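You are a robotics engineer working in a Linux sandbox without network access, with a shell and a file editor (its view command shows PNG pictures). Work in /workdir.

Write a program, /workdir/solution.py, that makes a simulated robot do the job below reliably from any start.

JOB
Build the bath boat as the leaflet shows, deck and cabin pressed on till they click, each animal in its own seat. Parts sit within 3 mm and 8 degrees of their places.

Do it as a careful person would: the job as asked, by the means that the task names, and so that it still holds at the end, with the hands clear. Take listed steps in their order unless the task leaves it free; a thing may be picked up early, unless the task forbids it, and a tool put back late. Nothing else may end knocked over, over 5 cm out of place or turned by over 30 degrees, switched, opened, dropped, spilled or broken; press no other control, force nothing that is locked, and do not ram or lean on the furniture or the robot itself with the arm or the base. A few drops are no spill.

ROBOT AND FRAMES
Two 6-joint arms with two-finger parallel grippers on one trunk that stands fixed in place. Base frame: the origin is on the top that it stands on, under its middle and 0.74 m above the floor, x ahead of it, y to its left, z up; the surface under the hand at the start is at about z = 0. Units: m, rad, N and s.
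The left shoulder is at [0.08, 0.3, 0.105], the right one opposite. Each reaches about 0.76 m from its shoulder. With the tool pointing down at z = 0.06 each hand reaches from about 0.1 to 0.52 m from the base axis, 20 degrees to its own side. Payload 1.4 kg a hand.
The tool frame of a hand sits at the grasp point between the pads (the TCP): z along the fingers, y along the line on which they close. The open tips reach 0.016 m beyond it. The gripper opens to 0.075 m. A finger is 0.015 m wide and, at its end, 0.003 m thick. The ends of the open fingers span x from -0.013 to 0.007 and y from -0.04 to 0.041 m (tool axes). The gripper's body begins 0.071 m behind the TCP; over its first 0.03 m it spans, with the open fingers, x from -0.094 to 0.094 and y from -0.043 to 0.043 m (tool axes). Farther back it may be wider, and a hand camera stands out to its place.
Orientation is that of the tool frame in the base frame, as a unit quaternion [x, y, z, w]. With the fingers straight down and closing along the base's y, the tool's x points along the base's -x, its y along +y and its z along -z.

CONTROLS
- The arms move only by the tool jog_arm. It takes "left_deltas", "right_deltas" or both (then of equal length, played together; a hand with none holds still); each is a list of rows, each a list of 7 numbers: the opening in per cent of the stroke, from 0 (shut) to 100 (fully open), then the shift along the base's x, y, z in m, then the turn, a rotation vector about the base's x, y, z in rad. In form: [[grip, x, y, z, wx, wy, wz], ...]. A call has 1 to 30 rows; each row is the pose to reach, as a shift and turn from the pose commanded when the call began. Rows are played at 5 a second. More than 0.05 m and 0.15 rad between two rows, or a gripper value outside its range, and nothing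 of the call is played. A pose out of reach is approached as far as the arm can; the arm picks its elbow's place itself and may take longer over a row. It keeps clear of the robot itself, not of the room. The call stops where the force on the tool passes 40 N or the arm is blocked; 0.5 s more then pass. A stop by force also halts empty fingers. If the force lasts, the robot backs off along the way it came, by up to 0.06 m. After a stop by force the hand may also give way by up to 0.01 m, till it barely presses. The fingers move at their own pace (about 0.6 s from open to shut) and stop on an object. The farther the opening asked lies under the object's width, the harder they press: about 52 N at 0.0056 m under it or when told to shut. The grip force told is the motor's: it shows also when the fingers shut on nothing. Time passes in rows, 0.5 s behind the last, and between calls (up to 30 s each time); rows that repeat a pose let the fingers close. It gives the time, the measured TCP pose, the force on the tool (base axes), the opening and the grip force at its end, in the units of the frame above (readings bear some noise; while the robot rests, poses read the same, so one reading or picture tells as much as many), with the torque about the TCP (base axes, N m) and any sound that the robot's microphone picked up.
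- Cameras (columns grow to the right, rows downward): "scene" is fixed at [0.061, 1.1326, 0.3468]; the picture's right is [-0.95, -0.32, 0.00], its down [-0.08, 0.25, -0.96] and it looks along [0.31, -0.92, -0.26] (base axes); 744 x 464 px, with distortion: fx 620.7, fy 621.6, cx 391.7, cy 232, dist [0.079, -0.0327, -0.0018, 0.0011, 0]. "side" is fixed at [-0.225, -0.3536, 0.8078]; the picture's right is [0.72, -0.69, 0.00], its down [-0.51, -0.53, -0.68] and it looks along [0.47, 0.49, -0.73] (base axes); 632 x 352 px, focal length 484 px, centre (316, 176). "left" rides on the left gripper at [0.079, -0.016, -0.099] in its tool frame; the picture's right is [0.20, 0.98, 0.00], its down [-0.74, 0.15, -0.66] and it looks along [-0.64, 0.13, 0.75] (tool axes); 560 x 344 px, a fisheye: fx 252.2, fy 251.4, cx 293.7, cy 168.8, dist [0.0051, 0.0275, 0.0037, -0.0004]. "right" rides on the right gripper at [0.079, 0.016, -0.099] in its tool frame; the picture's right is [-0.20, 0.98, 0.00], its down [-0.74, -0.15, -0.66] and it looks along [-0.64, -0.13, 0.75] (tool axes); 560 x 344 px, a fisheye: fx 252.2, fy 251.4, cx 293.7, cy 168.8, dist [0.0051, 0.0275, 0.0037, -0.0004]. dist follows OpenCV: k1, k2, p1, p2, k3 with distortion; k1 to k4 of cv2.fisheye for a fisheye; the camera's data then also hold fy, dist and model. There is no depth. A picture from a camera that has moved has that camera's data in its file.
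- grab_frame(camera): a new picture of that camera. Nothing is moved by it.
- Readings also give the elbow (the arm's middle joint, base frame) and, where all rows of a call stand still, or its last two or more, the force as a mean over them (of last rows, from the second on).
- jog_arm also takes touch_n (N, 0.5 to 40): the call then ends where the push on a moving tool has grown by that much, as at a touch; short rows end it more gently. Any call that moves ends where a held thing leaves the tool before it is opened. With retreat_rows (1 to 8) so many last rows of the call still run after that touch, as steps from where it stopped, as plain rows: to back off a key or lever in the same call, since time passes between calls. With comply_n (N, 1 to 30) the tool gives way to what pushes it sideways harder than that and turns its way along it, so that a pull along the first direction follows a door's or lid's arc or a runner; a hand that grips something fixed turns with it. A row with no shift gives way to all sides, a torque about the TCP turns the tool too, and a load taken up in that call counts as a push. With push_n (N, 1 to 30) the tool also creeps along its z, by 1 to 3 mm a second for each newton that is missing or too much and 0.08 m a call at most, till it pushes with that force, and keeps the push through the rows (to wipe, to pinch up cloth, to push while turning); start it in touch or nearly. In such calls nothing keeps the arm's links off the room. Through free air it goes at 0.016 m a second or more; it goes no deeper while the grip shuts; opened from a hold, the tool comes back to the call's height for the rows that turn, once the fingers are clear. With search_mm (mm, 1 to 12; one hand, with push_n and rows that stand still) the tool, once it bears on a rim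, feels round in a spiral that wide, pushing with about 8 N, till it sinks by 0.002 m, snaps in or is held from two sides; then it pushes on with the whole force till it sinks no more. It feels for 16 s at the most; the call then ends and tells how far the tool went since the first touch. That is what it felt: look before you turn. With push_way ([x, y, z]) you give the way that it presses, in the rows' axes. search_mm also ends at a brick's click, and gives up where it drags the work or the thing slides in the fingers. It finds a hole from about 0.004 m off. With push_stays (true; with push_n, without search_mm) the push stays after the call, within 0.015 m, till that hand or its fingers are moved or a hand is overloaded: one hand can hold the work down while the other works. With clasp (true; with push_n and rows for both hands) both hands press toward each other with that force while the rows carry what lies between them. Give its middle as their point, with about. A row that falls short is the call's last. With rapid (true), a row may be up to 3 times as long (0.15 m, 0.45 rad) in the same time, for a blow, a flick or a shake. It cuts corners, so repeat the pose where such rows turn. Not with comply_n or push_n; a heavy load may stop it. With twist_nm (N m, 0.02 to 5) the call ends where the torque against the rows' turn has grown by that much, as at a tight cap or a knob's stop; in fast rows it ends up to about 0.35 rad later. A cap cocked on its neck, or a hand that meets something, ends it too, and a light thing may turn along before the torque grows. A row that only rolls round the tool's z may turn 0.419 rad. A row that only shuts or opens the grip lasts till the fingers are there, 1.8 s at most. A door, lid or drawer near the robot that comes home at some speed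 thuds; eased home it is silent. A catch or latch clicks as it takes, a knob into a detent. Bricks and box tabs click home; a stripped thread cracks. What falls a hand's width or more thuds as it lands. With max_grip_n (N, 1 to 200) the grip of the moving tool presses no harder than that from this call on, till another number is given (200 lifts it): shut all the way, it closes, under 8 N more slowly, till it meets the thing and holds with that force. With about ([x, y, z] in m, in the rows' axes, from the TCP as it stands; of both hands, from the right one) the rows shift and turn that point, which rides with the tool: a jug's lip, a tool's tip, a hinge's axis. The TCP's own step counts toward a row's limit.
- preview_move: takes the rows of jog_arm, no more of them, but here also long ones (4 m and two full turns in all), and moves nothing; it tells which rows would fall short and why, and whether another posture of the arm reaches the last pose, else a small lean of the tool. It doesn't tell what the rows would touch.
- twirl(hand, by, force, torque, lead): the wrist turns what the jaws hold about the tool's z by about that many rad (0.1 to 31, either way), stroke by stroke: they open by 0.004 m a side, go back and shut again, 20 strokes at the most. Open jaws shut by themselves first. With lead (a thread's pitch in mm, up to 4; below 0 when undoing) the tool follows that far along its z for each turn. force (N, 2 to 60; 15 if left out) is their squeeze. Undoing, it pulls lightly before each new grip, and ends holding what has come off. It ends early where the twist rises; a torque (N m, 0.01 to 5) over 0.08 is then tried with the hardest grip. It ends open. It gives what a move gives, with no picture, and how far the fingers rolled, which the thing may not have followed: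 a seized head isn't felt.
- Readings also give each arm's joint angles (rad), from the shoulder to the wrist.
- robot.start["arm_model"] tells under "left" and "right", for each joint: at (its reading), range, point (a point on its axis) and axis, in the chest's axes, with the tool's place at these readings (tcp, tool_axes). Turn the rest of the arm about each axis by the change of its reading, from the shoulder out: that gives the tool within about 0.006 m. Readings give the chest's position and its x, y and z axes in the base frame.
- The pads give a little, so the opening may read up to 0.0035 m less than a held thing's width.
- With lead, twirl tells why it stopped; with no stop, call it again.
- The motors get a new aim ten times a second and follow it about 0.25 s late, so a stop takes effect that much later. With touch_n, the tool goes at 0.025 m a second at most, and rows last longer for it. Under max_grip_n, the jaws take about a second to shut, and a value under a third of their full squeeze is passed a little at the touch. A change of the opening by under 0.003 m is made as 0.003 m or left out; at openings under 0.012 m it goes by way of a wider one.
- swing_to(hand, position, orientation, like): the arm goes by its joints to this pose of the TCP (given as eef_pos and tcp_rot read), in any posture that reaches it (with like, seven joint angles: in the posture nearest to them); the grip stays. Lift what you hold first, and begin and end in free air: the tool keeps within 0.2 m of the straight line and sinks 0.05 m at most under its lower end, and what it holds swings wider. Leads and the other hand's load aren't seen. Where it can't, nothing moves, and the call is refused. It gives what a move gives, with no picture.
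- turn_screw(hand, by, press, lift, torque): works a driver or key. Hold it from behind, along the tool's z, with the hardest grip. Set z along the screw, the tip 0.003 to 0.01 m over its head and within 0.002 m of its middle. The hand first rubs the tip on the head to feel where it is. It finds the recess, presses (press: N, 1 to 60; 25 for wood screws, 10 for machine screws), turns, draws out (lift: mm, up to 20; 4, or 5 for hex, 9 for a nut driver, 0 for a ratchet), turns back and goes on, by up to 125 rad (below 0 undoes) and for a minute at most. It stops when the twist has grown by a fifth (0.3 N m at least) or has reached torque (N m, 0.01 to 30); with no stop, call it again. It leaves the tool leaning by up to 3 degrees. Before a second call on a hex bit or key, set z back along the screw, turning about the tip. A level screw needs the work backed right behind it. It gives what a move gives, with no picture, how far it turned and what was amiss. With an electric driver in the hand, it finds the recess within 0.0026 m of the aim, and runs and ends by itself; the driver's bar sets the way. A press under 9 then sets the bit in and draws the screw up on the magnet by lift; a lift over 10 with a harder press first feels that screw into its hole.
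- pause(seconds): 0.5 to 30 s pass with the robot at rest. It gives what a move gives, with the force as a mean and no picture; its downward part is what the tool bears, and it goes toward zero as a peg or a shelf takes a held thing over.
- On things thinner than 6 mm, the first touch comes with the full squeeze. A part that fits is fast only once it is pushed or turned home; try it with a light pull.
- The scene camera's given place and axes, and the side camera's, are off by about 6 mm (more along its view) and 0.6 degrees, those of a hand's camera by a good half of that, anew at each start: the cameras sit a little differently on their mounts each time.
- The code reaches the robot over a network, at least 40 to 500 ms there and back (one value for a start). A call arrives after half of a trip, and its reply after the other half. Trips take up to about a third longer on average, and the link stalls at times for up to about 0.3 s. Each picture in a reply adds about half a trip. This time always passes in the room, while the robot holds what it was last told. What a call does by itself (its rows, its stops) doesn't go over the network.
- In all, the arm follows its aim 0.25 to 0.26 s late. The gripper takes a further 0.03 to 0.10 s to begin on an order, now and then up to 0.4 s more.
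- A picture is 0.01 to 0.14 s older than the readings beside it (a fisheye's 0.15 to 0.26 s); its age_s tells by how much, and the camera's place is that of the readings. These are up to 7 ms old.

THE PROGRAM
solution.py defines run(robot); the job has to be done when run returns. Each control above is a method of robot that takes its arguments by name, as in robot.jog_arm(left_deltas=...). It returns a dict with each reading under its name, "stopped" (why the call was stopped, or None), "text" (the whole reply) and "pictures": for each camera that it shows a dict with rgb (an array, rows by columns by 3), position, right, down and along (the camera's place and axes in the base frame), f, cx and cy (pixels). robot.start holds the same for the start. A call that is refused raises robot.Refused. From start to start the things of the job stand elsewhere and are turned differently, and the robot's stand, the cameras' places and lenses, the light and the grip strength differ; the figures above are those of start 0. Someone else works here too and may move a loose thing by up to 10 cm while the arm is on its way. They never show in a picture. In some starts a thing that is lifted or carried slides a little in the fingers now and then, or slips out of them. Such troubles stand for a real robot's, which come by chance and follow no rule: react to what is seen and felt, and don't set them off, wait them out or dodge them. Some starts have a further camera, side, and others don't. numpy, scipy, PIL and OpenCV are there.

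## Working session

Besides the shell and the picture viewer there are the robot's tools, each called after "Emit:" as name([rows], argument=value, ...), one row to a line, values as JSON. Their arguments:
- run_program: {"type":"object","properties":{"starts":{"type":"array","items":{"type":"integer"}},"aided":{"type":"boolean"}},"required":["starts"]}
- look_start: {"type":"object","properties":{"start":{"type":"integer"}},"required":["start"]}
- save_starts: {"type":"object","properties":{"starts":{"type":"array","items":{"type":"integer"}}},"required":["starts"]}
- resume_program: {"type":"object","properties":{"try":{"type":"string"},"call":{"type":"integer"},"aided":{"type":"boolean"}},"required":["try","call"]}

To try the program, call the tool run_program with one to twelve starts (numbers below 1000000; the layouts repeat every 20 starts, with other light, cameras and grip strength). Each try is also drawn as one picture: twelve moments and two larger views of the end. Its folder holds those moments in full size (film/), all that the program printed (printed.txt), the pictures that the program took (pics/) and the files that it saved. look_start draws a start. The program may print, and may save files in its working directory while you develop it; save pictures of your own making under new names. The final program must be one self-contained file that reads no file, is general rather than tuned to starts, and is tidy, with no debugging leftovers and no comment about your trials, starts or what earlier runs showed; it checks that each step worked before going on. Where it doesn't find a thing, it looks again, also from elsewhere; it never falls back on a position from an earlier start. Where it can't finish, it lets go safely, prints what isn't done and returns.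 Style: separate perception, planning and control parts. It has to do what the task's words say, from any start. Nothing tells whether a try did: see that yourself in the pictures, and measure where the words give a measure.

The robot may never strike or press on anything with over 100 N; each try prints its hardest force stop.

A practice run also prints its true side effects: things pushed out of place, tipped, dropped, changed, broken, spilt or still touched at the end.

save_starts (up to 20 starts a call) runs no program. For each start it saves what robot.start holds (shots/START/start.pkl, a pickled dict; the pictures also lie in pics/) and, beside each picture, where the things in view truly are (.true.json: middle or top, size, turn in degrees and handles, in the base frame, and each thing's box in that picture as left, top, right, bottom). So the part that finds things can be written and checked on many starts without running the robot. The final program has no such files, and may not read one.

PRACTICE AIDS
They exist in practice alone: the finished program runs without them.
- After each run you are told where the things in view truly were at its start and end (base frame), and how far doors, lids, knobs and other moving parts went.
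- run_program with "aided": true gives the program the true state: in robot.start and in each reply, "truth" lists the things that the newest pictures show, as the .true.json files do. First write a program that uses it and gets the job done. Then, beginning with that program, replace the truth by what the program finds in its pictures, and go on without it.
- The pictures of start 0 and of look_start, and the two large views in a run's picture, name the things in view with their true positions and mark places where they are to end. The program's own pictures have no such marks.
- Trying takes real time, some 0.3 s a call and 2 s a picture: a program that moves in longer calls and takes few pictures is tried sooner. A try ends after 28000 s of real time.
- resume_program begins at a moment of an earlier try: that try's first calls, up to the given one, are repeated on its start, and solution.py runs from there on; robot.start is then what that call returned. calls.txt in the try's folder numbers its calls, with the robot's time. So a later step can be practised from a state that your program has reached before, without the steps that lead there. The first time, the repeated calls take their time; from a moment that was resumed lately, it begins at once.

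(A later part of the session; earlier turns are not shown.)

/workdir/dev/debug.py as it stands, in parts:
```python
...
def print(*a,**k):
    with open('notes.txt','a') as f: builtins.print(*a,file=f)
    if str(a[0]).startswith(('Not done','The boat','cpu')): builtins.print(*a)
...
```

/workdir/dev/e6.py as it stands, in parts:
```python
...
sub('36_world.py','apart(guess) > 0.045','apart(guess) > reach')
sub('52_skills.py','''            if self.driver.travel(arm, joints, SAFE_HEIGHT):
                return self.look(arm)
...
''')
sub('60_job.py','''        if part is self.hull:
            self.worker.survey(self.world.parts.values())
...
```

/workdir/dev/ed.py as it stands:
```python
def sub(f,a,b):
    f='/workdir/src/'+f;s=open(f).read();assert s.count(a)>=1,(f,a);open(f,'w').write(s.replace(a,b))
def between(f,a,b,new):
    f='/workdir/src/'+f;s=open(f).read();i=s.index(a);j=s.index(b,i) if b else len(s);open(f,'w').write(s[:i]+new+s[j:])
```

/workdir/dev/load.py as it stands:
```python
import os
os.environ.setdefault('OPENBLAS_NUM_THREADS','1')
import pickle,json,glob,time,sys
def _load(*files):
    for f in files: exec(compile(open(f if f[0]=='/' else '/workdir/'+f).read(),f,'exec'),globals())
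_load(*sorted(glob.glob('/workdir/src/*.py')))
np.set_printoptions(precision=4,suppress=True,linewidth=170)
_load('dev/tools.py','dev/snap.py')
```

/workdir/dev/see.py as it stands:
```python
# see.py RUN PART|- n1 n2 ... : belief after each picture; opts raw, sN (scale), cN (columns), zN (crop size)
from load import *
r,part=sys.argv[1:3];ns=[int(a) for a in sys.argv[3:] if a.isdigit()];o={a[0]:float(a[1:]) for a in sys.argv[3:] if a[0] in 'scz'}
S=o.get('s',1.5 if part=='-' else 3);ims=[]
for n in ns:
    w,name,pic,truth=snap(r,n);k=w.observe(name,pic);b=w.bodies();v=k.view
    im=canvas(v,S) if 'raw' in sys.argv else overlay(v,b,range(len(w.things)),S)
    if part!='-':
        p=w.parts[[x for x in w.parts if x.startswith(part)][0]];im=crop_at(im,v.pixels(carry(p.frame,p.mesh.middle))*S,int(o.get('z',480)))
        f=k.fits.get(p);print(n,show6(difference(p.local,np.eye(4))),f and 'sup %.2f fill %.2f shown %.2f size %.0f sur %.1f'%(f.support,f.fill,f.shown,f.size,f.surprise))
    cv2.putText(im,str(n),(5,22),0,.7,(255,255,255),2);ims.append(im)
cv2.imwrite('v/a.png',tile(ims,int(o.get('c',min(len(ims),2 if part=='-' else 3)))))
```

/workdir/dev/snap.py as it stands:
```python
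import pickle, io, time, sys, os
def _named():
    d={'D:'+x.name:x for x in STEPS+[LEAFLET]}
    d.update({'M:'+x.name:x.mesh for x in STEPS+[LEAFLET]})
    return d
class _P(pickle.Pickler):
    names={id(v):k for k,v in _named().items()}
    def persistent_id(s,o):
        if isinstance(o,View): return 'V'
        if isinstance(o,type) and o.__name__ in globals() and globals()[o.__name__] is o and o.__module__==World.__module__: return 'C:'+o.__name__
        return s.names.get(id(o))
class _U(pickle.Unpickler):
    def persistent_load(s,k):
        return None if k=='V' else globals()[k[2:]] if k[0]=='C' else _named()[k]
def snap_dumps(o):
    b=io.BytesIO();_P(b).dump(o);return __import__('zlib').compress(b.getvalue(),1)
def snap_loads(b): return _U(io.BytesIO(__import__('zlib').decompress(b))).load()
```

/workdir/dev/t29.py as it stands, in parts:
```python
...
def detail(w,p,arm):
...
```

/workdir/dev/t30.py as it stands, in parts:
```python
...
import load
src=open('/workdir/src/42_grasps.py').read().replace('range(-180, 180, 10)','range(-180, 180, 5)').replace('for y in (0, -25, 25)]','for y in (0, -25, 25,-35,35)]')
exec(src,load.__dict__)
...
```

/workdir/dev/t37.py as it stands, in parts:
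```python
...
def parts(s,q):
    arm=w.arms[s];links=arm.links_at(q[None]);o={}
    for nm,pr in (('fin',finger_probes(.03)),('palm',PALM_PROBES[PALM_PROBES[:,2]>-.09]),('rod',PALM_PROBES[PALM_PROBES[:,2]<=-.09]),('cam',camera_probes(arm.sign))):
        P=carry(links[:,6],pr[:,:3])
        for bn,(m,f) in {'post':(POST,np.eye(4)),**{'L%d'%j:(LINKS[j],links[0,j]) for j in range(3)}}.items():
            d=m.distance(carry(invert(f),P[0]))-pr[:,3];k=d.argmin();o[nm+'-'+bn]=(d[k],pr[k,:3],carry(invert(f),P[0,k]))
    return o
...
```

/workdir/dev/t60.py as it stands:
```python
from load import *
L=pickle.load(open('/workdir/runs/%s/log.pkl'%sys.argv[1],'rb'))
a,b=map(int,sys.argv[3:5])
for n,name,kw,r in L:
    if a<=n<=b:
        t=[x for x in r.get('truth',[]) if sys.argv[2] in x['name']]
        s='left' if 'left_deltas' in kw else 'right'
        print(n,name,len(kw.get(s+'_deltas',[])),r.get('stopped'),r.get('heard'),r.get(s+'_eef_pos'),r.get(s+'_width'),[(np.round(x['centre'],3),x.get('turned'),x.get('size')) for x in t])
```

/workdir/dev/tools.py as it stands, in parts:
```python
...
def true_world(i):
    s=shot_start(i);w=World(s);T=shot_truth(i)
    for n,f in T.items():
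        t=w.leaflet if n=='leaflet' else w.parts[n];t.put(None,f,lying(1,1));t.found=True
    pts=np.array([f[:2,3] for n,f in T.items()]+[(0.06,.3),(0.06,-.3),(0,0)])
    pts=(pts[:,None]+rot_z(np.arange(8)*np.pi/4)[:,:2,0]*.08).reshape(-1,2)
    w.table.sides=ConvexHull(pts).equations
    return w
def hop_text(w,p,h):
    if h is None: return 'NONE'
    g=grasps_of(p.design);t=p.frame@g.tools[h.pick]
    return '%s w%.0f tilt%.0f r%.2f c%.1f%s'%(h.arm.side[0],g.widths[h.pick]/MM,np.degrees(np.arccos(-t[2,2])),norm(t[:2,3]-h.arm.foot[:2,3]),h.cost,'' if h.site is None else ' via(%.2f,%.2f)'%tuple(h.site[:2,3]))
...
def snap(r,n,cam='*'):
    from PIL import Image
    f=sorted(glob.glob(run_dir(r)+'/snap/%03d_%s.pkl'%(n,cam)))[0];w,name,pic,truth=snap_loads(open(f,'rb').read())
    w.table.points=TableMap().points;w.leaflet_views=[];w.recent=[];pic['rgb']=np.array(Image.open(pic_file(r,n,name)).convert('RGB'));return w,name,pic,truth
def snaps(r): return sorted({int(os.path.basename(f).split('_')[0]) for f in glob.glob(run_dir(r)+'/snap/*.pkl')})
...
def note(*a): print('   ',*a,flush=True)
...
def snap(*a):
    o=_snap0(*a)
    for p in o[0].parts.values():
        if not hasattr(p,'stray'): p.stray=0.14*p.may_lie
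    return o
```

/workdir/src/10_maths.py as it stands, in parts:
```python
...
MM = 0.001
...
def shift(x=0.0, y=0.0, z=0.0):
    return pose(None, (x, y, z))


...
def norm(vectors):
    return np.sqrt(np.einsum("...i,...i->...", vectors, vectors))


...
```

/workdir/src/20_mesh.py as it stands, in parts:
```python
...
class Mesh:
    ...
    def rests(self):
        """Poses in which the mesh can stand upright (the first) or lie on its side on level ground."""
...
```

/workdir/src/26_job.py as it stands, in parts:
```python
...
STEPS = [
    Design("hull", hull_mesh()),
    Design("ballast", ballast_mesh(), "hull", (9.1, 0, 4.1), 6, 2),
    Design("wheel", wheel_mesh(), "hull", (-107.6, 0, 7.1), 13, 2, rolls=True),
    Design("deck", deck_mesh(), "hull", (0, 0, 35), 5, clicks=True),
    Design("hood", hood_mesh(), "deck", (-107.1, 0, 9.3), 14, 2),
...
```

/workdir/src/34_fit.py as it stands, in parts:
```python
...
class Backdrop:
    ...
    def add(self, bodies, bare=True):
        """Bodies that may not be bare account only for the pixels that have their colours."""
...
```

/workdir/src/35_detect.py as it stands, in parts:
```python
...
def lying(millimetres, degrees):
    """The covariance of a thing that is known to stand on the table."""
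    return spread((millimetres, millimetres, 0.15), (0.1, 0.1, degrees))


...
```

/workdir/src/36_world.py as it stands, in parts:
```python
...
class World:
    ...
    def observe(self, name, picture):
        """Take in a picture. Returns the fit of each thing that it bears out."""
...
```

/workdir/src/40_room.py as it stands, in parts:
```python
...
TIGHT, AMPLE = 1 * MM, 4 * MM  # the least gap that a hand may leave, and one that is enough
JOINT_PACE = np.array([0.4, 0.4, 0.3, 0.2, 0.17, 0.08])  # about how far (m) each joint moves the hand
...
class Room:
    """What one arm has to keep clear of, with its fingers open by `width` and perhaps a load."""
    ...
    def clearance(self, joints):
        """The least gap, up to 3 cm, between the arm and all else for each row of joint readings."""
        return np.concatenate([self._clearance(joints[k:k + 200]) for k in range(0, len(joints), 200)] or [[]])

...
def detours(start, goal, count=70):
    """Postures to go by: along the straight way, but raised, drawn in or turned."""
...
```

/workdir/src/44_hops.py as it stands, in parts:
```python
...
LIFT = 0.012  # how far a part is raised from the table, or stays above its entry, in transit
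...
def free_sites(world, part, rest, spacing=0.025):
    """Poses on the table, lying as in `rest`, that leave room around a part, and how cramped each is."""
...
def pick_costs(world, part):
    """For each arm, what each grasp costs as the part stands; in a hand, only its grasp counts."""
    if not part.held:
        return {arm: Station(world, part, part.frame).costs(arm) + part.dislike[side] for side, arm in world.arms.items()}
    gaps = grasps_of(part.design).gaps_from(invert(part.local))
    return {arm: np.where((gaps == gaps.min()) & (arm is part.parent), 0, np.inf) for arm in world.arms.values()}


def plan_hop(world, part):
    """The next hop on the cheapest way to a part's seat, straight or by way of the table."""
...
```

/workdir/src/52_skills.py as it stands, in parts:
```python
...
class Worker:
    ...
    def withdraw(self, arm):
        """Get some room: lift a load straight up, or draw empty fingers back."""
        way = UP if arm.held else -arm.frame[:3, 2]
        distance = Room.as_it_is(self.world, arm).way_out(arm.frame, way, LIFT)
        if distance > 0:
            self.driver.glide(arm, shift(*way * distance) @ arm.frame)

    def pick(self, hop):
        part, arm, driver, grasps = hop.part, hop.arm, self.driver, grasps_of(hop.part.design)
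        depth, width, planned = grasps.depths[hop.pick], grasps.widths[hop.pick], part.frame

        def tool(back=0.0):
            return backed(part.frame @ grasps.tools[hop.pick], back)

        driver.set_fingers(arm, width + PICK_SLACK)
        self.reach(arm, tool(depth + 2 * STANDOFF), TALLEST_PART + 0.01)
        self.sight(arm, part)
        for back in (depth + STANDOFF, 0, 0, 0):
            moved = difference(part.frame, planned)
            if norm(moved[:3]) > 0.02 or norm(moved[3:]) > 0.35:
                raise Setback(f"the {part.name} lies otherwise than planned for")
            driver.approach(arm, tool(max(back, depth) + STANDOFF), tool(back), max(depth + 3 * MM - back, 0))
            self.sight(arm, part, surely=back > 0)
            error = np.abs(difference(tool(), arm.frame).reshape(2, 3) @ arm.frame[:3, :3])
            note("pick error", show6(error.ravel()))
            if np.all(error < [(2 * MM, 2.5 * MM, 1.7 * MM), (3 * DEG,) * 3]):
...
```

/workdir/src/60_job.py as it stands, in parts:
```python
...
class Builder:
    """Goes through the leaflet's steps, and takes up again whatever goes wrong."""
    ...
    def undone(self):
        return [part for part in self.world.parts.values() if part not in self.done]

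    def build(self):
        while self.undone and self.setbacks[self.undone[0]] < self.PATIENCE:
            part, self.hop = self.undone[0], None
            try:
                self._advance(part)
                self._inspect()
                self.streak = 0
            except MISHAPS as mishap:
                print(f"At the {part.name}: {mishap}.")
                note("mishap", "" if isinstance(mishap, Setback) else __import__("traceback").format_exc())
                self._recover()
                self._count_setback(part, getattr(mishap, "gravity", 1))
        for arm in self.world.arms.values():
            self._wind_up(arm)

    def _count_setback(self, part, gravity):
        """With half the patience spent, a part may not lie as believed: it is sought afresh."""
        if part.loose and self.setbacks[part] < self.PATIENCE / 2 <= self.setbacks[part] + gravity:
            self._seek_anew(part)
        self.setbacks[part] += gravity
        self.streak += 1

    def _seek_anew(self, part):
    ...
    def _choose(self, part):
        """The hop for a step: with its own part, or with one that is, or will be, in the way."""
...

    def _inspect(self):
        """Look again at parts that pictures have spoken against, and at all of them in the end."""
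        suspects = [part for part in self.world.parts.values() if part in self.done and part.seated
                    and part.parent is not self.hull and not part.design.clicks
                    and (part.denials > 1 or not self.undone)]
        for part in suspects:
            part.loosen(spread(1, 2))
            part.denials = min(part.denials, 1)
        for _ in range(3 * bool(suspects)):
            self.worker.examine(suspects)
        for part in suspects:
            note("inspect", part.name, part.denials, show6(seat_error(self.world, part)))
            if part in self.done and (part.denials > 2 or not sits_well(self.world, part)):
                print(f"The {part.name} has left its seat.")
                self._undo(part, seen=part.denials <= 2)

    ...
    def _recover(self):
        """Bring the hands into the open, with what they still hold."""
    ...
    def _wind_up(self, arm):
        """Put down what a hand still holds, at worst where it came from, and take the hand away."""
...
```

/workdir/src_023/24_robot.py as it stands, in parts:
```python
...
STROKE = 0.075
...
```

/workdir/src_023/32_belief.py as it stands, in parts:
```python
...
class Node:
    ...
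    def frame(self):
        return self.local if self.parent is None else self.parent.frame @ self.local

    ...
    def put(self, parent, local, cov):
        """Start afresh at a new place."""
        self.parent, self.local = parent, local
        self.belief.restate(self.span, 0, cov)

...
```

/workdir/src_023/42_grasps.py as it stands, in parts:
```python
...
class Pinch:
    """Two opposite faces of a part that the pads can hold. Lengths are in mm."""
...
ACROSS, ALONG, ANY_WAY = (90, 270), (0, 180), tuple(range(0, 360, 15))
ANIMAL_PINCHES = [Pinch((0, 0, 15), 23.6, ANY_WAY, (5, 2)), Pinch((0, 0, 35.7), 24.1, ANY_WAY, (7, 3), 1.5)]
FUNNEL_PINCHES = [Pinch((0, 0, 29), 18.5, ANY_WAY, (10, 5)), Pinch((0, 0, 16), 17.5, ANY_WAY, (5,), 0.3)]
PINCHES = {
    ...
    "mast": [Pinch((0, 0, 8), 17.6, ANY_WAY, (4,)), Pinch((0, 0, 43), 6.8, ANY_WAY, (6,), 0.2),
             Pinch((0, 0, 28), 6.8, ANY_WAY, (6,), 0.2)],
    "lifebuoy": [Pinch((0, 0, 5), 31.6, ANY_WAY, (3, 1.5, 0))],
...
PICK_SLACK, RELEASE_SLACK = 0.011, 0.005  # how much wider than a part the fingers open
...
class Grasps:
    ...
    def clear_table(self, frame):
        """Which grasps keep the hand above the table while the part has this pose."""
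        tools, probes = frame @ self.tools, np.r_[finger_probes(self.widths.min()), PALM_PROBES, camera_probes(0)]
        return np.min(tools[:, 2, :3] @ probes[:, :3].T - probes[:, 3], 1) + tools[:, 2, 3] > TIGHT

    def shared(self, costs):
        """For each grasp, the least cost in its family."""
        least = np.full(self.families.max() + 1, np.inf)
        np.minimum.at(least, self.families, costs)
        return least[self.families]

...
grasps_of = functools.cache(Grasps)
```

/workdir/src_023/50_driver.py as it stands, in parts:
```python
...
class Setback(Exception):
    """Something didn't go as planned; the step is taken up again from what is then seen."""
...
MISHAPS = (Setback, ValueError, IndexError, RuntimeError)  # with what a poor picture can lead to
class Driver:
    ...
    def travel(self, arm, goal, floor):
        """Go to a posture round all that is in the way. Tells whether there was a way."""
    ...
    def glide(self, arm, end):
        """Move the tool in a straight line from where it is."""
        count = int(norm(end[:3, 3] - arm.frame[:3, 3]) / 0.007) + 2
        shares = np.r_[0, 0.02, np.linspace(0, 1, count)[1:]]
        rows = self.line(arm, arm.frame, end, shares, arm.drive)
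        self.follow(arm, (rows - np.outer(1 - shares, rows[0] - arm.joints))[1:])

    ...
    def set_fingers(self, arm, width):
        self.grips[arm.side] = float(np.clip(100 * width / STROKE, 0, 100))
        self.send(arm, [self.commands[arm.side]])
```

```bash
cd /workdir/dev; grep -v "overrun\|rivals" ../runs/025_start123/notes.txt | grep -A75 "INJECT roof" | cut -c1-150
```

```text
    INJECT roof [320. 255.  48.]
At the roof: the roof has slipped out.
    mishap 
    #225 l t485 1.1s fits:dec4,hoo6,hul4,cab4,mas8,lea8
    #227 l t491 1.7s fits:dec4,hul8,cab4,fox4,mas6,lio7,gir5,fun5,lif4,fun7,roo5 NEW roof
    == roof roof l w68 tilt10 r0.24 c1.2
    #230 l t501 0.6s fits:dec3,cab5,roo5,fox5
    #232 l t505 0.2s fits:dec4,cab5,roo5,fox5
    pick error [0.8 0.9 31.0 | 0.3 0.0 0.3]
    recovered hull [0.1 0.1 -0.2 | 0.0 -0.1 -0.4]
    #234 l t509 1.3s fits:roo4,hul4,dec4,cab6,fox5
    pick error [1.0 0.1 0.3 | 0.2 0.0 0.1]
    width 0.067 0.0678
    #237 l t514 0.2s fits:roo4,dec4,cab6,fox5
    in hand [-0.1 -0.9 -0.2 | 0.4 0.2 0.0]
    #239 l t518 0.6s fits:dec4,hoo5,cab6,roo4,fun6,gir5,lif5,fun7,lea5
    #241 l t522 0.3s fits:dec4,hoo5,cab6,roo4,fun6,gir5,lif5,lea5
    #243 l t526 0.3s fits:dec4,hoo5,cab6,roo4,fun6,gir5,lif5,lea5
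    hover [-0.7 0.1 2.4 | 0.1 0.1 0.1] [0.2 0.2 0.2 | 0.3 0.3 0.4]
    #246 l t532 0.4s fits:dec4,hoo5,cab7,roo5,fun6,gir5,lif5,lea4
    enter [-1.0 0.3 -1.3 | 0.3 0.2 0.2] 2.06
    #248 l t534 0.4s fits:dec4,hoo5,cab6,roo4,fun6,gir5,lif5,fun6,lea4
    #250 l t538 0.4s fits:dec4,hoo5,cab6,roo4,fun6,gir5,lif5,lea5
    hover [-1.6 1.2 3.9 | 0.2 0.1 0.3] [0.2 0.2 0.2 | 0.3 0.3 0.3]
    #252 l t542 0.4s fits:dec4,hoo5,cab6,roo5,fun6,gir5,lif5,lea5
    hover [0.1 -0.6 1.7 | -0.2 -0.2 0.0] [0.2 0.2 0.2 | 0.3 0.3 0.3]
    #255 l t548 0.3s fits:dec4,hoo5,cab7,roo5,fun6,gir5,lif5,lea5
    enter [0.1 -2.2 -0.1 | 0.2 0.2 0.1] 3.97
    recovered hull [10.0 -13.7 2.0 | -0.8 -0.6 -0.4]
    #261 r t567 1.8s fits:dec4,hul3,cab5,hoo5,roo4,fox5,lif3,lea5
    #262 l t567 0.4s fits:dec4,hoo5,cab6,roo4,fun6,gir5,lif5,fun7,lea5
    #264 l t573 0.4s fits:dec4,hoo5,cab6,roo5,fun6,gir5,lif5,lea5
    hover [0.9 -1.1 1.1 | 0.1 -0.1 -0.1] [0.2 0.2 0.2 | 0.2 0.2 0.2]
    #266 l t578 0.4s fits:dec4,hoo5,cab6,roo5,fun6,gir5,lif5,lea5
    hover [0.1 -0.7 2.6 | 0.1 -0.0 -0.0] [0.2 0.1 0.2 | 0.2 0.2 0.2]
    #269 l t583 0.4s fits:dec4,hoo5,cab7,roo5,fun6,gir5,lif5,lea4
    enter [-0.7 -0.5 -1.4 | 0.1 0.2 0.2] 1.65
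    #271 l t585 0.4s fits:dec4,hoo5,cab6,roo4,fun5,gir5,lif5,lea4
    #273 l t590 0.3s fits:dec4,hoo5,cab6,roo4,fun6,gir5,lif5,lea5
    hover [-0.5 -1.1 4.1 | -0.2 0.2 0.2] [0.2 0.2 0.2 | 0.2 0.2 0.2]
    #275 l t594 0.3s fits:dec4,hoo5,cab6,roo4,fun6,gir5,lif5,lea4
    hover [-2.2 0.1 2.8 | -0.1 0.2 0.2] [0.2 0.1 0.2 | 0.2 0.2 0.2]
    #277 l t598 0.4s fits:dec4,hoo5,cab6,roo4,fun6,gir5,lif5,lea4
    hover [-1.3 0.4 2.9 | 0.2 0.3 -0.0] [0.2 0.1 0.2 | 0.2 0.2 0.2]
    #279 l t602 0.3s fits:dec4,hoo5,cab6,roo4,fun6,gir5,lif5,lea5
    hover [-0.3 1.9 2.9 | 0.3 0.3 -0.1] [0.2 0.1 0.2 | 0.2 0.2 0.2]
    #282 l t608 0.4s fits:dec4,hoo5,cab7,roo5,fun6,gir5,lif5,lea4
    enter [-0.6 0.3 -4.3 | 0.0 0.2 0.0] 0.69
    home [-0.4 0.4 1.2 | 0.2 0.2 0.1] 1.9 
    #287 l t614 0.3s fits:dec4,roo5,hoo5,cab7,fun6,gir5,lif5,lea4
    seated True [-0.2 0.9 0.7 | 1.0 -0.0 0.1]
    == aft funnel aft funnel l w18 tilt10 r0.44 c0.1
    #292 l t636 5.1s fits:dec4,cab6,gir6 DENIED aft funnel,fore funnel LOST aft funnel,fore funnel
At the aft funnel: the aft funnel isn't seen where it was.
    mishap 
    #296 l t647 8.0s fits:dec5,gir7,lea4
    #299 l t661 5.0s fits:dec3,fox5,mas6,lea6
    #301 l t670 3.0s fits:dec3,cab5,hoo6,gir5,fox5,lif4,lea5 DENIED roof
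    #303 l t678 10.5s fits:dec3,hoo5,cab5,fox5,mas5,lif5,lea7 DENIED roof
    #305 l t691 10.4s fits:mas5,lif5,gir7,lea6,fun5 DENIED deck NEW aft funnel
    #308 l t708 0.1s fits:lif4
    #310 l t711 0.1s fits:
    #313 l t720 1.6s fits:gir5,lio7,lea3
    #315 l t726 5.6s fits:dec3,hoo4,cab8,fox5,mas5,fun6,fun6 DENIED roof NEW fore funnel
    == aft funnel aft funnel l w18 tilt10 r0.44 c0.5
    #319 l t742 1.9s fits:dec4,cab4,lea6 DENIED roof,aft funnel,fore funnel LOST fore funnel
    #321 l t747 7.8s fits:dec4,cab4,lea7 DENIED roof,aft funnel LOST aft funnel
At the aft funnel: the aft funnel isn't seen where it was.
    mishap 
    #325 l t762 8.3s fits:dec4,hoo7,mas6,lio7 DENIED roof
    #327 l t773 12.2s fits:dec3,fox6,mas6,gir7,lea7 DENIED roof
    #330 l t792 4.9s fits:dec3,hoo3,lif3,lea4 DENIED roof
    #332 l t801 5.9s fits:dec4,fox4,gir6,mas5,lea4
    #334 l t810 11.4s fits:dec4,cab5,hoo6,mas6,lif3 DENIED roof
    #336 l t825 4.1s fits:gir5,fun5 NEW aft funnel
    #339 l t838 0.1s fits:lif4
```

```bash
cd /workdir/dev; python3 see.py 025_start123 - 282 287 292 296 raw s1.1 c2 | tail -1; python3 t60.py 025_start123 roof 282 293 | cut -c1-220
```

```text
          rivals [(0, np.float64(0.93)), (0, np.float64(0.91))] [-81, 33, -43, -44, 42, 10, -129]
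282 grab_frame 0 None None None None [(array([0.424, 0.185, 0.087]), None, [0.068, 0.054, 0.024])]
283 jog_arm 4 None None [0.4243, 0.1778, 0.0962] 0.067 [(array([0.424, 0.185, 0.086]), None, [0.068, 0.054, 0.024])]
284 jog_arm 2 None None [0.4238, 0.1768, 0.0956] 0.067 [(array([0.424, 0.185, 0.086]), None, [0.068, 0.054, 0.024])]
285 jog_arm 1 None None [0.4239, 0.1768, 0.0957] 0.0729 [(array([0.424, 0.185, 0.085]), None, [0.068, 0.054, 0.024])]
286 jog_arm 4 None None [0.426, 0.1768, 0.1042] 0.0729 [(array([0.424, 0.185, 0.085]), None, [0.068, 0.054, 0.024])]
287 grab_frame 0 None None None None [(array([0.424, 0.185, 0.085]), None, [0.068, 0.054, 0.024])]
288 jog_arm 1 None None [0.4262, 0.1767, 0.1055] 0.0667 [(array([0.425, 0.186, 0.085]), None, [0.068, 0.054, 0.024])]
289 jog_arm 20 None None [0.2302, -0.4437, 0.3264] 0.0749 [(array([0.425, 0.186, 0.087]), None, [0.068, 0.054, 0.024])]
290 jog_arm 19 None None [0.0542, -0.5477, 0.1785] 0.0749 [(array([0.425, 0.186, 0.088]), None, [0.068, 0.054, 0.024])]
291 jog_arm 8 None None [0.4132, 0.018, 0.074] 0.0667 [(array([0.415, 0.034, 0.055]), None, [0.068, 0.054, 0.024])]
292 grab_frame 0 None None None None [(array([0.415, 0.034, 0.055]), None, [0.068, 0.054, 0.024])]
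293 jog_arm 2 None None [0.4144, 0.0182, 0.0749] 0.0667 [(array([0.416, 0.034, 0.055]), None, [0.068, 0.054, 0.024])]
```

View /workdir/dev/v/a.png

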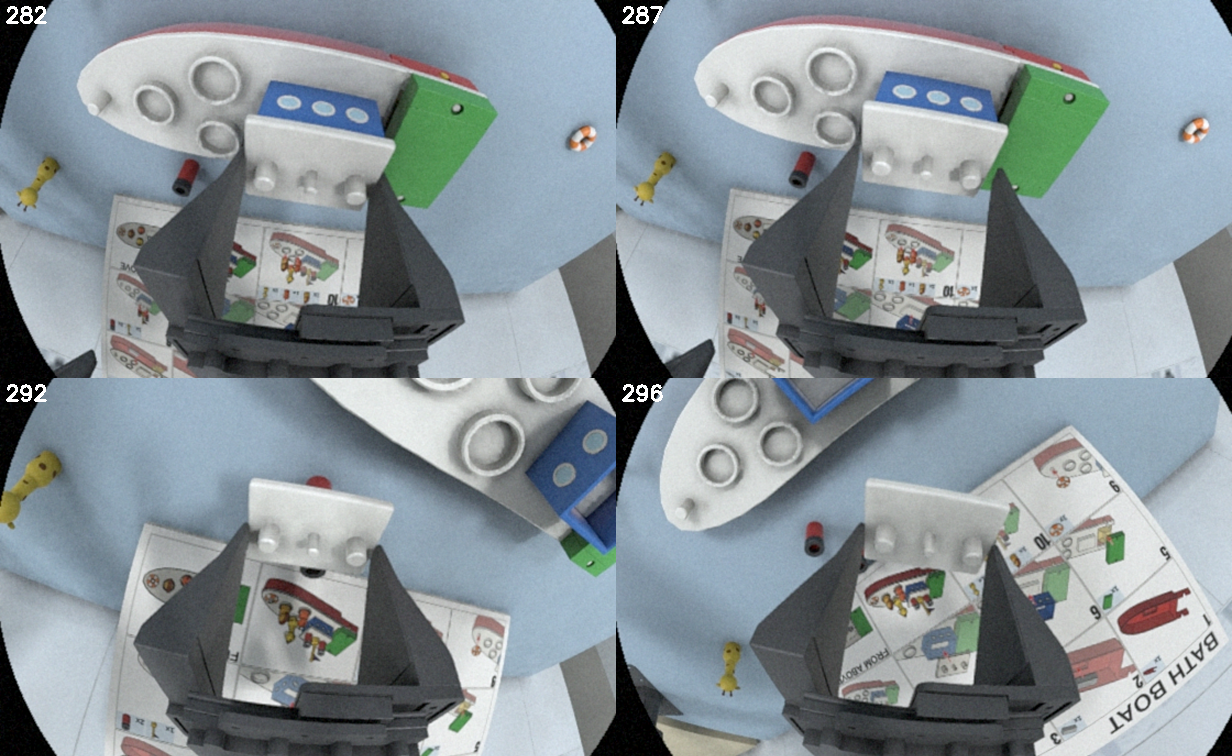

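```bash
cd /workdir/dev; cat > e7.py <<'EOF'
from ed import *
sub('52_skills.py','''            self.driver.glide(arm, shift(*way * distance) @ arm.frame)

''','''            self.driver.glide(arm, shift(*way * distance) @ arm.frame)
        if arm.held is None:
            self._get_clear(arm)

    def _get_clear(self, arm):
        """Where a straight line ends at the arm's reach, go on until the fingers are free to move."""
        postures = np.r_[[arm.joints], detours(arm.joints, arm.joints, 200)]
        gaps = np.min([Room(self.world, arm, width).clearance(postures) for width in (0, arm.width, STROKE)], 0)
        if gaps[0] < AMPLE:
            ways = norm((postures - arm.joints) * JOINT_PACE) - 10 * gaps.clip(max=LIFT)
            any(self.driver.travel(arm, joints, 0) for joints in postures[np.argsort(ways)[:3]])

    def open_hand(self, arm, width):
        """Set the empty fingers, and make sure that nothing gets between them."""
        self.driver.set_fingers(arm, width)
        if arm.width > width + 4 * MM:
            self.driver.set_fingers(arm, STROKE)
            raise Setback("something is between the fingers")

''')
sub('52_skills.py','''        driver.set_fingers(arm, width + PICK_SLACK)
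        self.reach''','''        self.open_hand(arm, width + PICK_SLACK)
        self.reach''')
between('60_job.py','    def build(self):','    def _count_setback','''    def build(self):
        while self.undone and self.setbacks[part := self.undone[0]] < self.PATIENCE:
            self.streak = 0 if self._attempt(self._advance, part) else self.streak + 1
            self._attempt(self._inspect, part)
        for arm in self.world.arms.values():
            self._wind_up(arm)

    def _attempt(self, action, part):
        """Do something for a step, and tell whether it went well."""
        self.hop = None
        try:
            action(part)
            return True
        except MISHAPS as mishap:
            print(f"At the {part.name}: {mishap}.")
            note("mishap", "" if isinstance(mishap, Setback) else __import__("traceback").format_exc())
            self._recover()
            self._count_setback(part, getattr(mishap, "gravity", 1))
            return False

''')
sub('60_job.py','''        self.streak += 1
''','')
sub('60_job.py','''    def _inspect(self):''','''    def _inspect(self, _):''')
EOF
PYTHONPATH=. python3 e7.py; grep -n "def mast_mesh" -A12 ../src/22_shapes.py; grep -n "def funnel_mesh" -A6 ../src/22_shapes.py;  grep -n "def lion_mesh" -B8 -A30 ../src/22_shapes.py; cat > t72.py <<'EOF'
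from t29 import *
r,n,name=sys.argv[1],int(sys.argv[2]),sys.argv[3]
n=[k for k in snaps(r) if k>=n][0]
w,cam,pic,truth=snap(r,n);w.observe(cam,pic);p=w.parts[name];g=grasps_of(p.design)
print(p.frame.round(3),[x for x in truth if name.split()[-1] in x['name']])
pc=pick_costs(w,p);up=g.clear_table(np.eye(4));cl=g.clear_table(p.frame)
print('grasps',len(g.tools),'clear lying',cl.sum(),'both',(cl&up).sum(),'shared',(cl&(g.shared(np.where(up,0,1))==0)).sum())
print(g.kinds[cl&up][:30].tolist())
for a,c in pc.items(): print(a.side,np.isfinite(c).sum(),(np.isfinite(c)&up).sum(),c.min());detail(w,p,a)
t=time.time();h=plan_hop(w,p);print(h and hop_text(w,p,h),time.time()-t)
EOF
python3 t72.py 025_start120 385 mast | cut -c1-400
```

```text
69:def mast_mesh():
70-    return Mesh([lathe([(8.8, 0), (8.8, 13.5), (3.4, 18.4), (3.4, 66)], YELLOW),
71-                 ball((0, 0, 67.9), 4.5, YELLOW, 12),
72-                 upended(prism([(0, 46.9), (0, 64.9), (-24.8, 55.8)], -0.7, 0.7, PURPLE))])
73-
74-
75-def lifebuoy_mesh():
76-    stripes = np.where(np.arange(24) // 3 % 2, WHITE, ORANGE)
77-    return Mesh([placed(torus(10.8, 5, stripes), np.eye(3), (0, 0, 5))])
78-
79-
80-def animal(paint, neck, head, eye):
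81-    return [lathe([(11.8, 0), (11.8, 19.5)] + neck, paint, sides=24),
64:def funnel_mesh():
65-    profile = [(8.75, 0), (8.75, 25.9), (9.25, 25.9), (9.25, 34), (5.2, 34), (5.2, 0)]
66-    return Mesh([lathe(profile, np.array([[RED] + [BLACK] * 4 + [RED]]).T, sides=24, tube=True)])
67-
68-
69-def mast_mesh():
70-    return Mesh([lathe([(8.8, 0), (8.8, 13.5), (3.4, 18.4), (3.4, 66)], YELLOW),
78-
79-
80-def animal(paint, neck, head, eye):
81-    return [lathe([(11.8, 0), (11.8, 19.5)] + neck, paint, sides=24),
82-            ball((0, 0, head), 12.05, paint)] + [ball(np.multiply(eye, (1, s, 1)), 1.4, BLACK, 6)
83-                                                 for s in BOTH]
84-
85-
86:def lion_mesh():
87-    return Mesh(animal(OCHRE, [(7.75, 26.5)], 35.7, (10.5, 4.9, 39.6))
88-                + [ball((10, 0, 32.7), (3.5, 5, 3.8), WHITE, 10), ball((13.2, 0, 34.8), 1.7, BLACK, 6),
89-                   placed(torus(12.5, 5, BROWN, 16, 8), rot_y(np.pi / 2), (-2, 0, 35.7))])
90-
91-
92-def fox_mesh():
93-    return Mesh(animal(ORANGE, [(7.75, 26.5)], 35.7, (10.5, 4.9, 39.6))
94-                + [rod((8, 0, 33.3), (17.9, 0, 32.9), (6.9, 1.2), WHITE, 10),
95-                   ball((18.4, 0, 32.9), 1.6, BLACK, 6), ball((10, 0, 13.2), (2.2, 5.5, 4), WHITE, 10)]
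96-                + [rod((0, s * 6.9, 44.8), (0, s * 8.9, 54.6), (3, 0.3), ORANGE) for s in BOTH])
97-
98-
99-def giraffe_mesh():
100-    solids = animal(LEMON, [(7.35, 27), (5.5, 50.6)], 57.6, (10.5, 4.9, 61.5))
101-    solids.append(ball((10, 0, 53.6), (7.2, 6.9, 5.5), WHITE, 10))
102-    for s in BOTH:
103-        solids += [ball((-0.9, s * 13.1, 63.7), (1.5, 3.5, 2), LEMON, 8),
104-                   rod((0, s * 3.5, 62), (0, s * 4.4, 72), (1.3, 1.8), BROWN, 6)]
105-    return Mesh(solids)
106-
107-
108-def leaflet_mesh():
109-    """The leaflet faces -x; it leans back on a stand."""
110-    board = [(-96.5, 0), (-93, 0), (59.5, 263), (56, 265)]
111-    return Mesh([upended(prism(board, -210, 210, PRINT))], spacing=6,
112-                vague=[upended(prism([(-90, 0), (96.5, 0), (96.5, 3), (-90, 3)], -210, 210, WHITE)),
113-                       upended(prism([(-90, 0), (50, 0), (0, 155)], -150, 150, WHITE))])
114-
115-
[[ 0.948  0.056  0.312  0.299]
 [-0.305 -0.113  0.946  0.282]
 [ 0.088 -0.992 -0.09   0.01 ]
 [ 0.     0.     0.     1.   ]] [{'name': 'flag mast', 'centre': [0.3, 0.319, 0.007], 'size': [0.034, 0.017, 0.068], 'yaw': -18.0, 'tilt': 95, 'foot_top_z': [-0.005, 0.018]}]
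grasps 1261 clear lying 57 both 0 shared 0
[]
left 17 0 0.4018603680234143
[ 0 90  4  0] 0.4 [ 0.14 -0.18  2.4   0.8   1.48 -1.76] ['30 g hand self0', '30 g hand self1', '30 g hand self2']
[   0 -100    4  150] 1.3 [-0.34 -0.56  2.81  0.28  1.32  1.05] ['30 g hand self0', '30 g hand self1', '30 g hand self2']
[  0 -90   4 150] 1.0 [-0.47 -0.36  2.73  0.32  1.12  0.88] ['30 g hand self0', '30 g hand self1', '30 g hand self2']
[   0 -120    4  165] 0.7 [ 0.15 -0.47  2.66  0.5   1.96  1.41] ['30 g hand self0', '30 g hand self1', '30 g hand self2']
[   0 -110    4  165] 0.5 [-0.04 -0.44  2.63  0.5   1.72  1.24] ['30 g hand self0', '30 g hand self1', '30 g hand self2']
[   0 -100    4  165] 0.3 [-0.2  -0.35  2.59  0.51  1.5   1.09] ['30 g hand self0', '30 g hand self1', '30 g hand self2']
[  0 -90   4 165] 0.2 [-0.34 -0.21  2.52  0.56  1.31  0.94] ['30 g hand self0', '30 g hand self1', '30 g hand self2']
[  0 -80   4 165] 0.3 [-0.43 -0.05  2.43  0.63  1.16  0.8 ] ['30 g hand self0', '30 g hand self1', '30 g hand self2']
right 0 0 inf
[   0 -140    4  180] 0.7 [ 1.19  0.98  0.95  0.4   1.55 -0.07] ['-4 s hand deck', '0 s hand hull', '6 l hand hull']
None 2.858736991882324
```

```bash
cd /workdir/dev; python3 t72.py 025_start125 315 "aft funnel" | cut -c1-300; grep -v "overrun\|rivals" ../runs/025_start125/notes.txt | grep -A200 "INJECT aft" | grep "==\|At the" | cut -c1-150;  grep -v "overrun\|rivals" ../runs/025_start129/notes.txt | grep -A100 "== giraffe" | grep -v "^    #" | head -40 | cut -c1-150
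```

```text
[[ 0.113  0.042  0.993  0.419]
 [ 0.819  0.562 -0.117  0.252]
 [-0.562  0.826  0.029  0.007]
 [ 0.     0.     0.     1.   ]] [{'name': 'boat funnel', 'centre': [0.428, 0.249, 0.009], 'size': [0.018, 0.017, 0.034], 'yaw': 84.0, 'tilt': 90, 'foot_top_z': [0.0, 0.017]}, {'name': 'boat funnel', 'centre': [0.226, 0.036, 0.017], 'size': [0.018, 0.017, 0.034], 'yaw': -17.0, 'tilt': 0, 'foot_top_z'
grasps 2952 clear lying 18 both 0 shared 0
[]
left 3 0 0.9767333053994545
[   0 -100    5    0] 0.1 [0.1  0.48 1.66 0.79 1.5  0.03] ['30 g hand self0', '30 g hand self1', '30 g hand self2']
[  0 -90   5   0] 0.0 [0.1  0.65 1.4  1.06 1.5  0.02] ['30 g hand self0', '30 g hand self1', '30 g hand self2']
[  0 -90   5   0] 0.1 [0.21 0.67 1.38 1.08 1.76 0.13] ['30 g hand self0', '30 g hand self1', '30 g hand self2']
[  1 -90   5   0] 0.0 [0.1  0.6  1.48 1.03 1.5  0.02] ['30 g hand self0', '30 g hand self1', '30 g hand self2']
[  1 -80   5   0] 0.9 [0.1  0.79 1.19 1.29 1.5  0.01] ['30 g hand self0', '30 g hand self1', '30 g hand self2']
right 0 0 inf
None 4.646971940994263
At the aft funnel: the aft funnel has slipped out.
    == aft funnel lion l w24 tilt0 r0.37 c2.0 via(0.17,0.13)
    == aft funnel lifebuoy l w32 tilt0 r0.31 c2.3 via(0.32,0.05)
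At the aft funnel: the lifebuoy has slipped out.
    == aft funnel lifebuoy l w32 tilt0 r0.36 c2.4 via(0.32,0.05)
    == aft funnel None None
At the aft funnel: no grasp is in reach.
    == aft funnel None None
At the aft funnel: no grasp is in reach.
    == aft funnel None None
At the aft funnel: no grasp is in reach.
    == giraffe giraffe r w24 tilt0 r0.17 c2.7 via(0.17,0.00)
    pick error [3.9 1.1 73.6 | 0.2 0.8 0.1]
    pick error [1.4 1.3 2.7 | 0.1 0.3 0.2]
At the giraffe: the right arm fell short.
    mishap 
    == giraffe giraffe r w24 tilt20 r0.17 c3.3 via(0.35,0.03)
At the giraffe: the right arm finds no way.
    mishap 
    == giraffe giraffe r w24 tilt20 r0.17 c3.8 via(0.37,0.05)
At the giraffe: the right arm finds no way.
    mishap 
    == giraffe giraffe l w24 tilt45 r0.44 c4.2
    pick error [0.1 1.8 26.7 | 0.5 0.0 0.1]
    pick error [3.4 1.8 0.1 | 0.2 0.4 0.1]
    pick error [1.1 0.1 0.1 | 0.0 0.0 0.2]
    width 0.0248 0.024100000000000003
At the giraffe: the giraffe has slipped out.
    mishap 
    == giraffe giraffe l w24 tilt4 r0.40 c10.2 via(0.30,-0.05)
    pick error [0.3 1.0 23.7 | 0.3 0.1 0.0]
    pick error [1.3 0.0 1.5 | 0.2 0.2 0.0]
    width 0.0223 0.023600000000000003
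    recovered hull [0.9 1.6 0.5 | 0.1 -0.1 -0.1]
    in hand [-0.4 -1.7 -1.4 | -0.3 0.3 0.6]
    put [-1.2 1.8 -0.6 | 0.4 0.2 0.1] 2.35
    == giraffe giraffe l w24 tilt49 r0.39 c4.6 via(0.22,0.00)
    pick error [2.6 0.4 59.1 | 0.5 0.3 0.9]
    recovered giraffe [0.9 0.2 0.7 | 4.7 -6.6 0.5]
    pick error [0.6 1.5 0.2 | 5.0 0.3 5.9]
    pick error [0.9 0.0 2.0 | 0.4 0.0 0.1]
    pick error [2.0 0.6 0.5 | 0.0 0.4 0.1]
    width 0.0223 0.023600000000000003
    in hand [-1.2 -0.1 -2.7 | -0.4 -0.0 -5.0]
    put [-0.7 -0.0 0.3 | -0.3 0.2 -0.0] 2.72
    == giraffe giraffe l w24 tilt0 r0.34 c0.6
    pick error [2.1 1.1 74.1 | 0.1 0.3 0.4]
    pick error [0.6 0.1 0.5 | 0.0 0.4 0.3]
    width 0.0226 0.023600000000000003
    in hand [0.1 -0.8 -0.2 | 0.8 2.5 -0.4]
    hover [-1.0 -0.6 3.3 | -0.2 0.3 0.1] [0.2 0.2 0.2 | 0.3 0.3 0.5]
```

```bash
cd /workdir/dev; cat > e7.py <<'EOF'
from ed import *
sub('42_grasps.py','''ANY_WAY, (10, 5)), Pinch((0, 0, 16)''','''ANY_WAY, (10, 5, 2)), Pinch((0, 0, 16)''')
sub('42_grasps.py','''Pinch((0, 0, 28), 6.8, ANY_WAY, (6,), 0.2)]''','''Pinch((0, 0, 32), 6.8, ANY_WAY, (6, 0), 0.2)]''')
EOF
PYTHONPATH=. python3 e7.py; cat > t73.py <<'EOF'
# t73.py PART N : planning for a part lying at random
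from load import *
import load;load.note=lambda *a:0
name=sys.argv[1];rng=np.random.default_rng(1)
for it in range(int(sys.argv[2])):
    w=true_world(int(rng.integers(20)));b=Builder.__new__(Builder);b.world=w;b.hull=w.parts['hull'];b.cleared=set();b.streak=0;b.done=set()
    for p in w.parts.values():
        if p.name==name: break
        b.done.add(p)
        if p.design.base: p.put(w.parts[p.design.base],shift(*np.array(p.design.seat)*MM),lying(1,1))
    k=rng.integers(1,len(p.mesh.rests));sites,c=free_sites(w,p,p.mesh.rests[k])
    mid=(p.frame[:3,3]+b.hull.frame[:3,3])/2
    p.put(None,sites[np.argmin(norm(sites[:,:3,3]-mid)+0.05*rng.random(len(sites)))],lying(1,1));o=[];t=time.time()
    s='rest%d at %s'%(k,p.frame[:2,3].round(2))
    for k in range(6):
        h=b._choose(p)
        o.append('NONE' if h is None else '%s%s%s/%.1f'%('' if h.part is p else '['+h.part.name+']',h.arm.side[0],grasps_of(h.part.design).kinds[h.pick][:3].tolist(),h.cost))
        if h is None or h.site is None: break
        h.part.put(None,h.site,lying(1,1))
        if h.part is not p: b.cleared.add(h.part)
    print(name,s,' > '.join(o),'%.0fs'%(time.time()-t),flush=True)
EOF
(timeout 280 python3 t73.py mast 6 > a.out 2>&1 &); timeout 280 python3 t73.py "aft funnel" 6; sleep 20; cat a.out; python3 -c "
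from load import *
for d in STEPS: print(d.name,[r[2,:3].round(2).tolist() for r in d.mesh.rests[1:]][:7])" | cut -c1-200
```

```text
aft funnel rest6 at [ 0.42 -0.15] r[0, 55, 2]/4.7 12s
aft funnel rest4 at [ 0.32 -0.07] l[0, 60, 2]/4.5 6s
aft funnel rest7 at [0.3 0.2] l[0, -60, 2]/3.7 9s
aft funnel rest7 at [0.32 0.  ] l[0, -80, 2]/5.0 5s
aft funnel rest4 at [0.35 0.1 ] l[0, -65, 2]/4.5 6s
aft funnel rest11 at [0.25 0.28] [fore funnel]l[0, 0, 10]/2.0 > [mast]l[1, 10, 6]/2.6 > NONE 13s
mast rest3 at [0.45 0.03] [lifebuoy]l[0.0, -30.0, 0.0]/3.0 > NONE 11s
mast rest4 at [0.15 0.  ] [fox]r[0, 10, 5]/2.7 > NONE 8s
mast rest3 at [0.45 0.23] NONE 3s
mast rest5 at [0.15 0.  ] l[0, 70, 4]/4.3 > r[1, -45, 6]/2.3 8s
mast rest1 at [0.35 0.18] r[2, 50, 0]/7.5 > l[1, -30, 6]/1.5 4s
mast rest4 at [ 0.3  -0.07] [lion]r[0, 0, 5]/2.2 > NONE 7s
hull [[-0.03, -0.98, 0.18], [-0.03, 0.98, 0.18]]
ballast []
wheel [[0.85, 0.0, 0.53], [-0.85, 0.0, 0.53], [-0.99, 0.0, -0.11], [0.85, -0.0, -0.53], [0.09, 0.64, 0.76], [-0.72, -0.64, 0.25], [0.65, -0.64, 0.41]]
deck []
hood [[-1.0, 0.0, 0.0], [1.0, 0.0, 0.0], [-0.0, 1.0, 0.0], [-0.0, -1.0, 0.0]]
cabin [[-0.0, -1.0, 0.0], [-0.0, 1.0, 0.0], [1.0, 0.0, 0.0], [-1.0, -0.0, 0.0]]
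roof [[-0.0, 1.0, 0.0], [-0.0, -1.0, 0.0], [1.0, 0.0, 0.0], [-1.0, 0.0, 0.0]]
aft funnel [[-0.92, 0.38, 0.02], [-0.61, -0.79, 0.02], [0.38, 0.92, 0.02], [-0.92, -0.38, 0.02], [0.38, -0.92, 0.02], [0.79, 0.61, 0.02], [-0.61, 0.79, 0.02]]
fore funnel [[-0.92, 0.38, 0.02], [-0.61, -0.79, 0.02], [0.38, 0.92, 0.02], [-0.92, -0.38, 0.02], [0.38, -0.92, 0.02], [0.79, 0.61, 0.02], [-0.61, 0.79, 0.02]]
mast [[0.19, 0.98, -0.08], [0.19, -0.98, -0.08], [-0.96, 0.26, -0.08], [-0.96, -0.26, -0.08], [0.96, -0.0, 0.28]]
lifebuoy [[0.96, -0.13, 0.26], [-0.96, 0.13, 0.26], [0.13, -0.96, 0.26], [-0.13, 0.96, 0.26], [-0.59, -0.77, 0.26], [0.59, 0.77, 0.26], [0.37, -0.89, -0.26]]
lion [[0.98, 0.2, 0.0], [0.92, -0.38, 0.01], [-0.73, -0.69, 0.01], [-0.73, 0.69, 0.01], [-0.84, 0.0, -0.54]]
giraffe [[-0.61, 0.8, 0.02], [-0.61, -0.8, 0.02], [0.83, -0.56, 0.0], [0.83, 0.56, 0.0], [-0.94, -0.32, 0.08], [-0.94, 0.32, 0.08]]
fox [[-0.56, -0.83, 0.0], [-0.56, 0.83, 0.0], [0.2, -0.98, 0.0], [0.2, 0.98, 0.0], [0.83, 0.56, 0.0], [0.83, -0.56, 0.0], [-0.73, 0.0, -0.68]]
```

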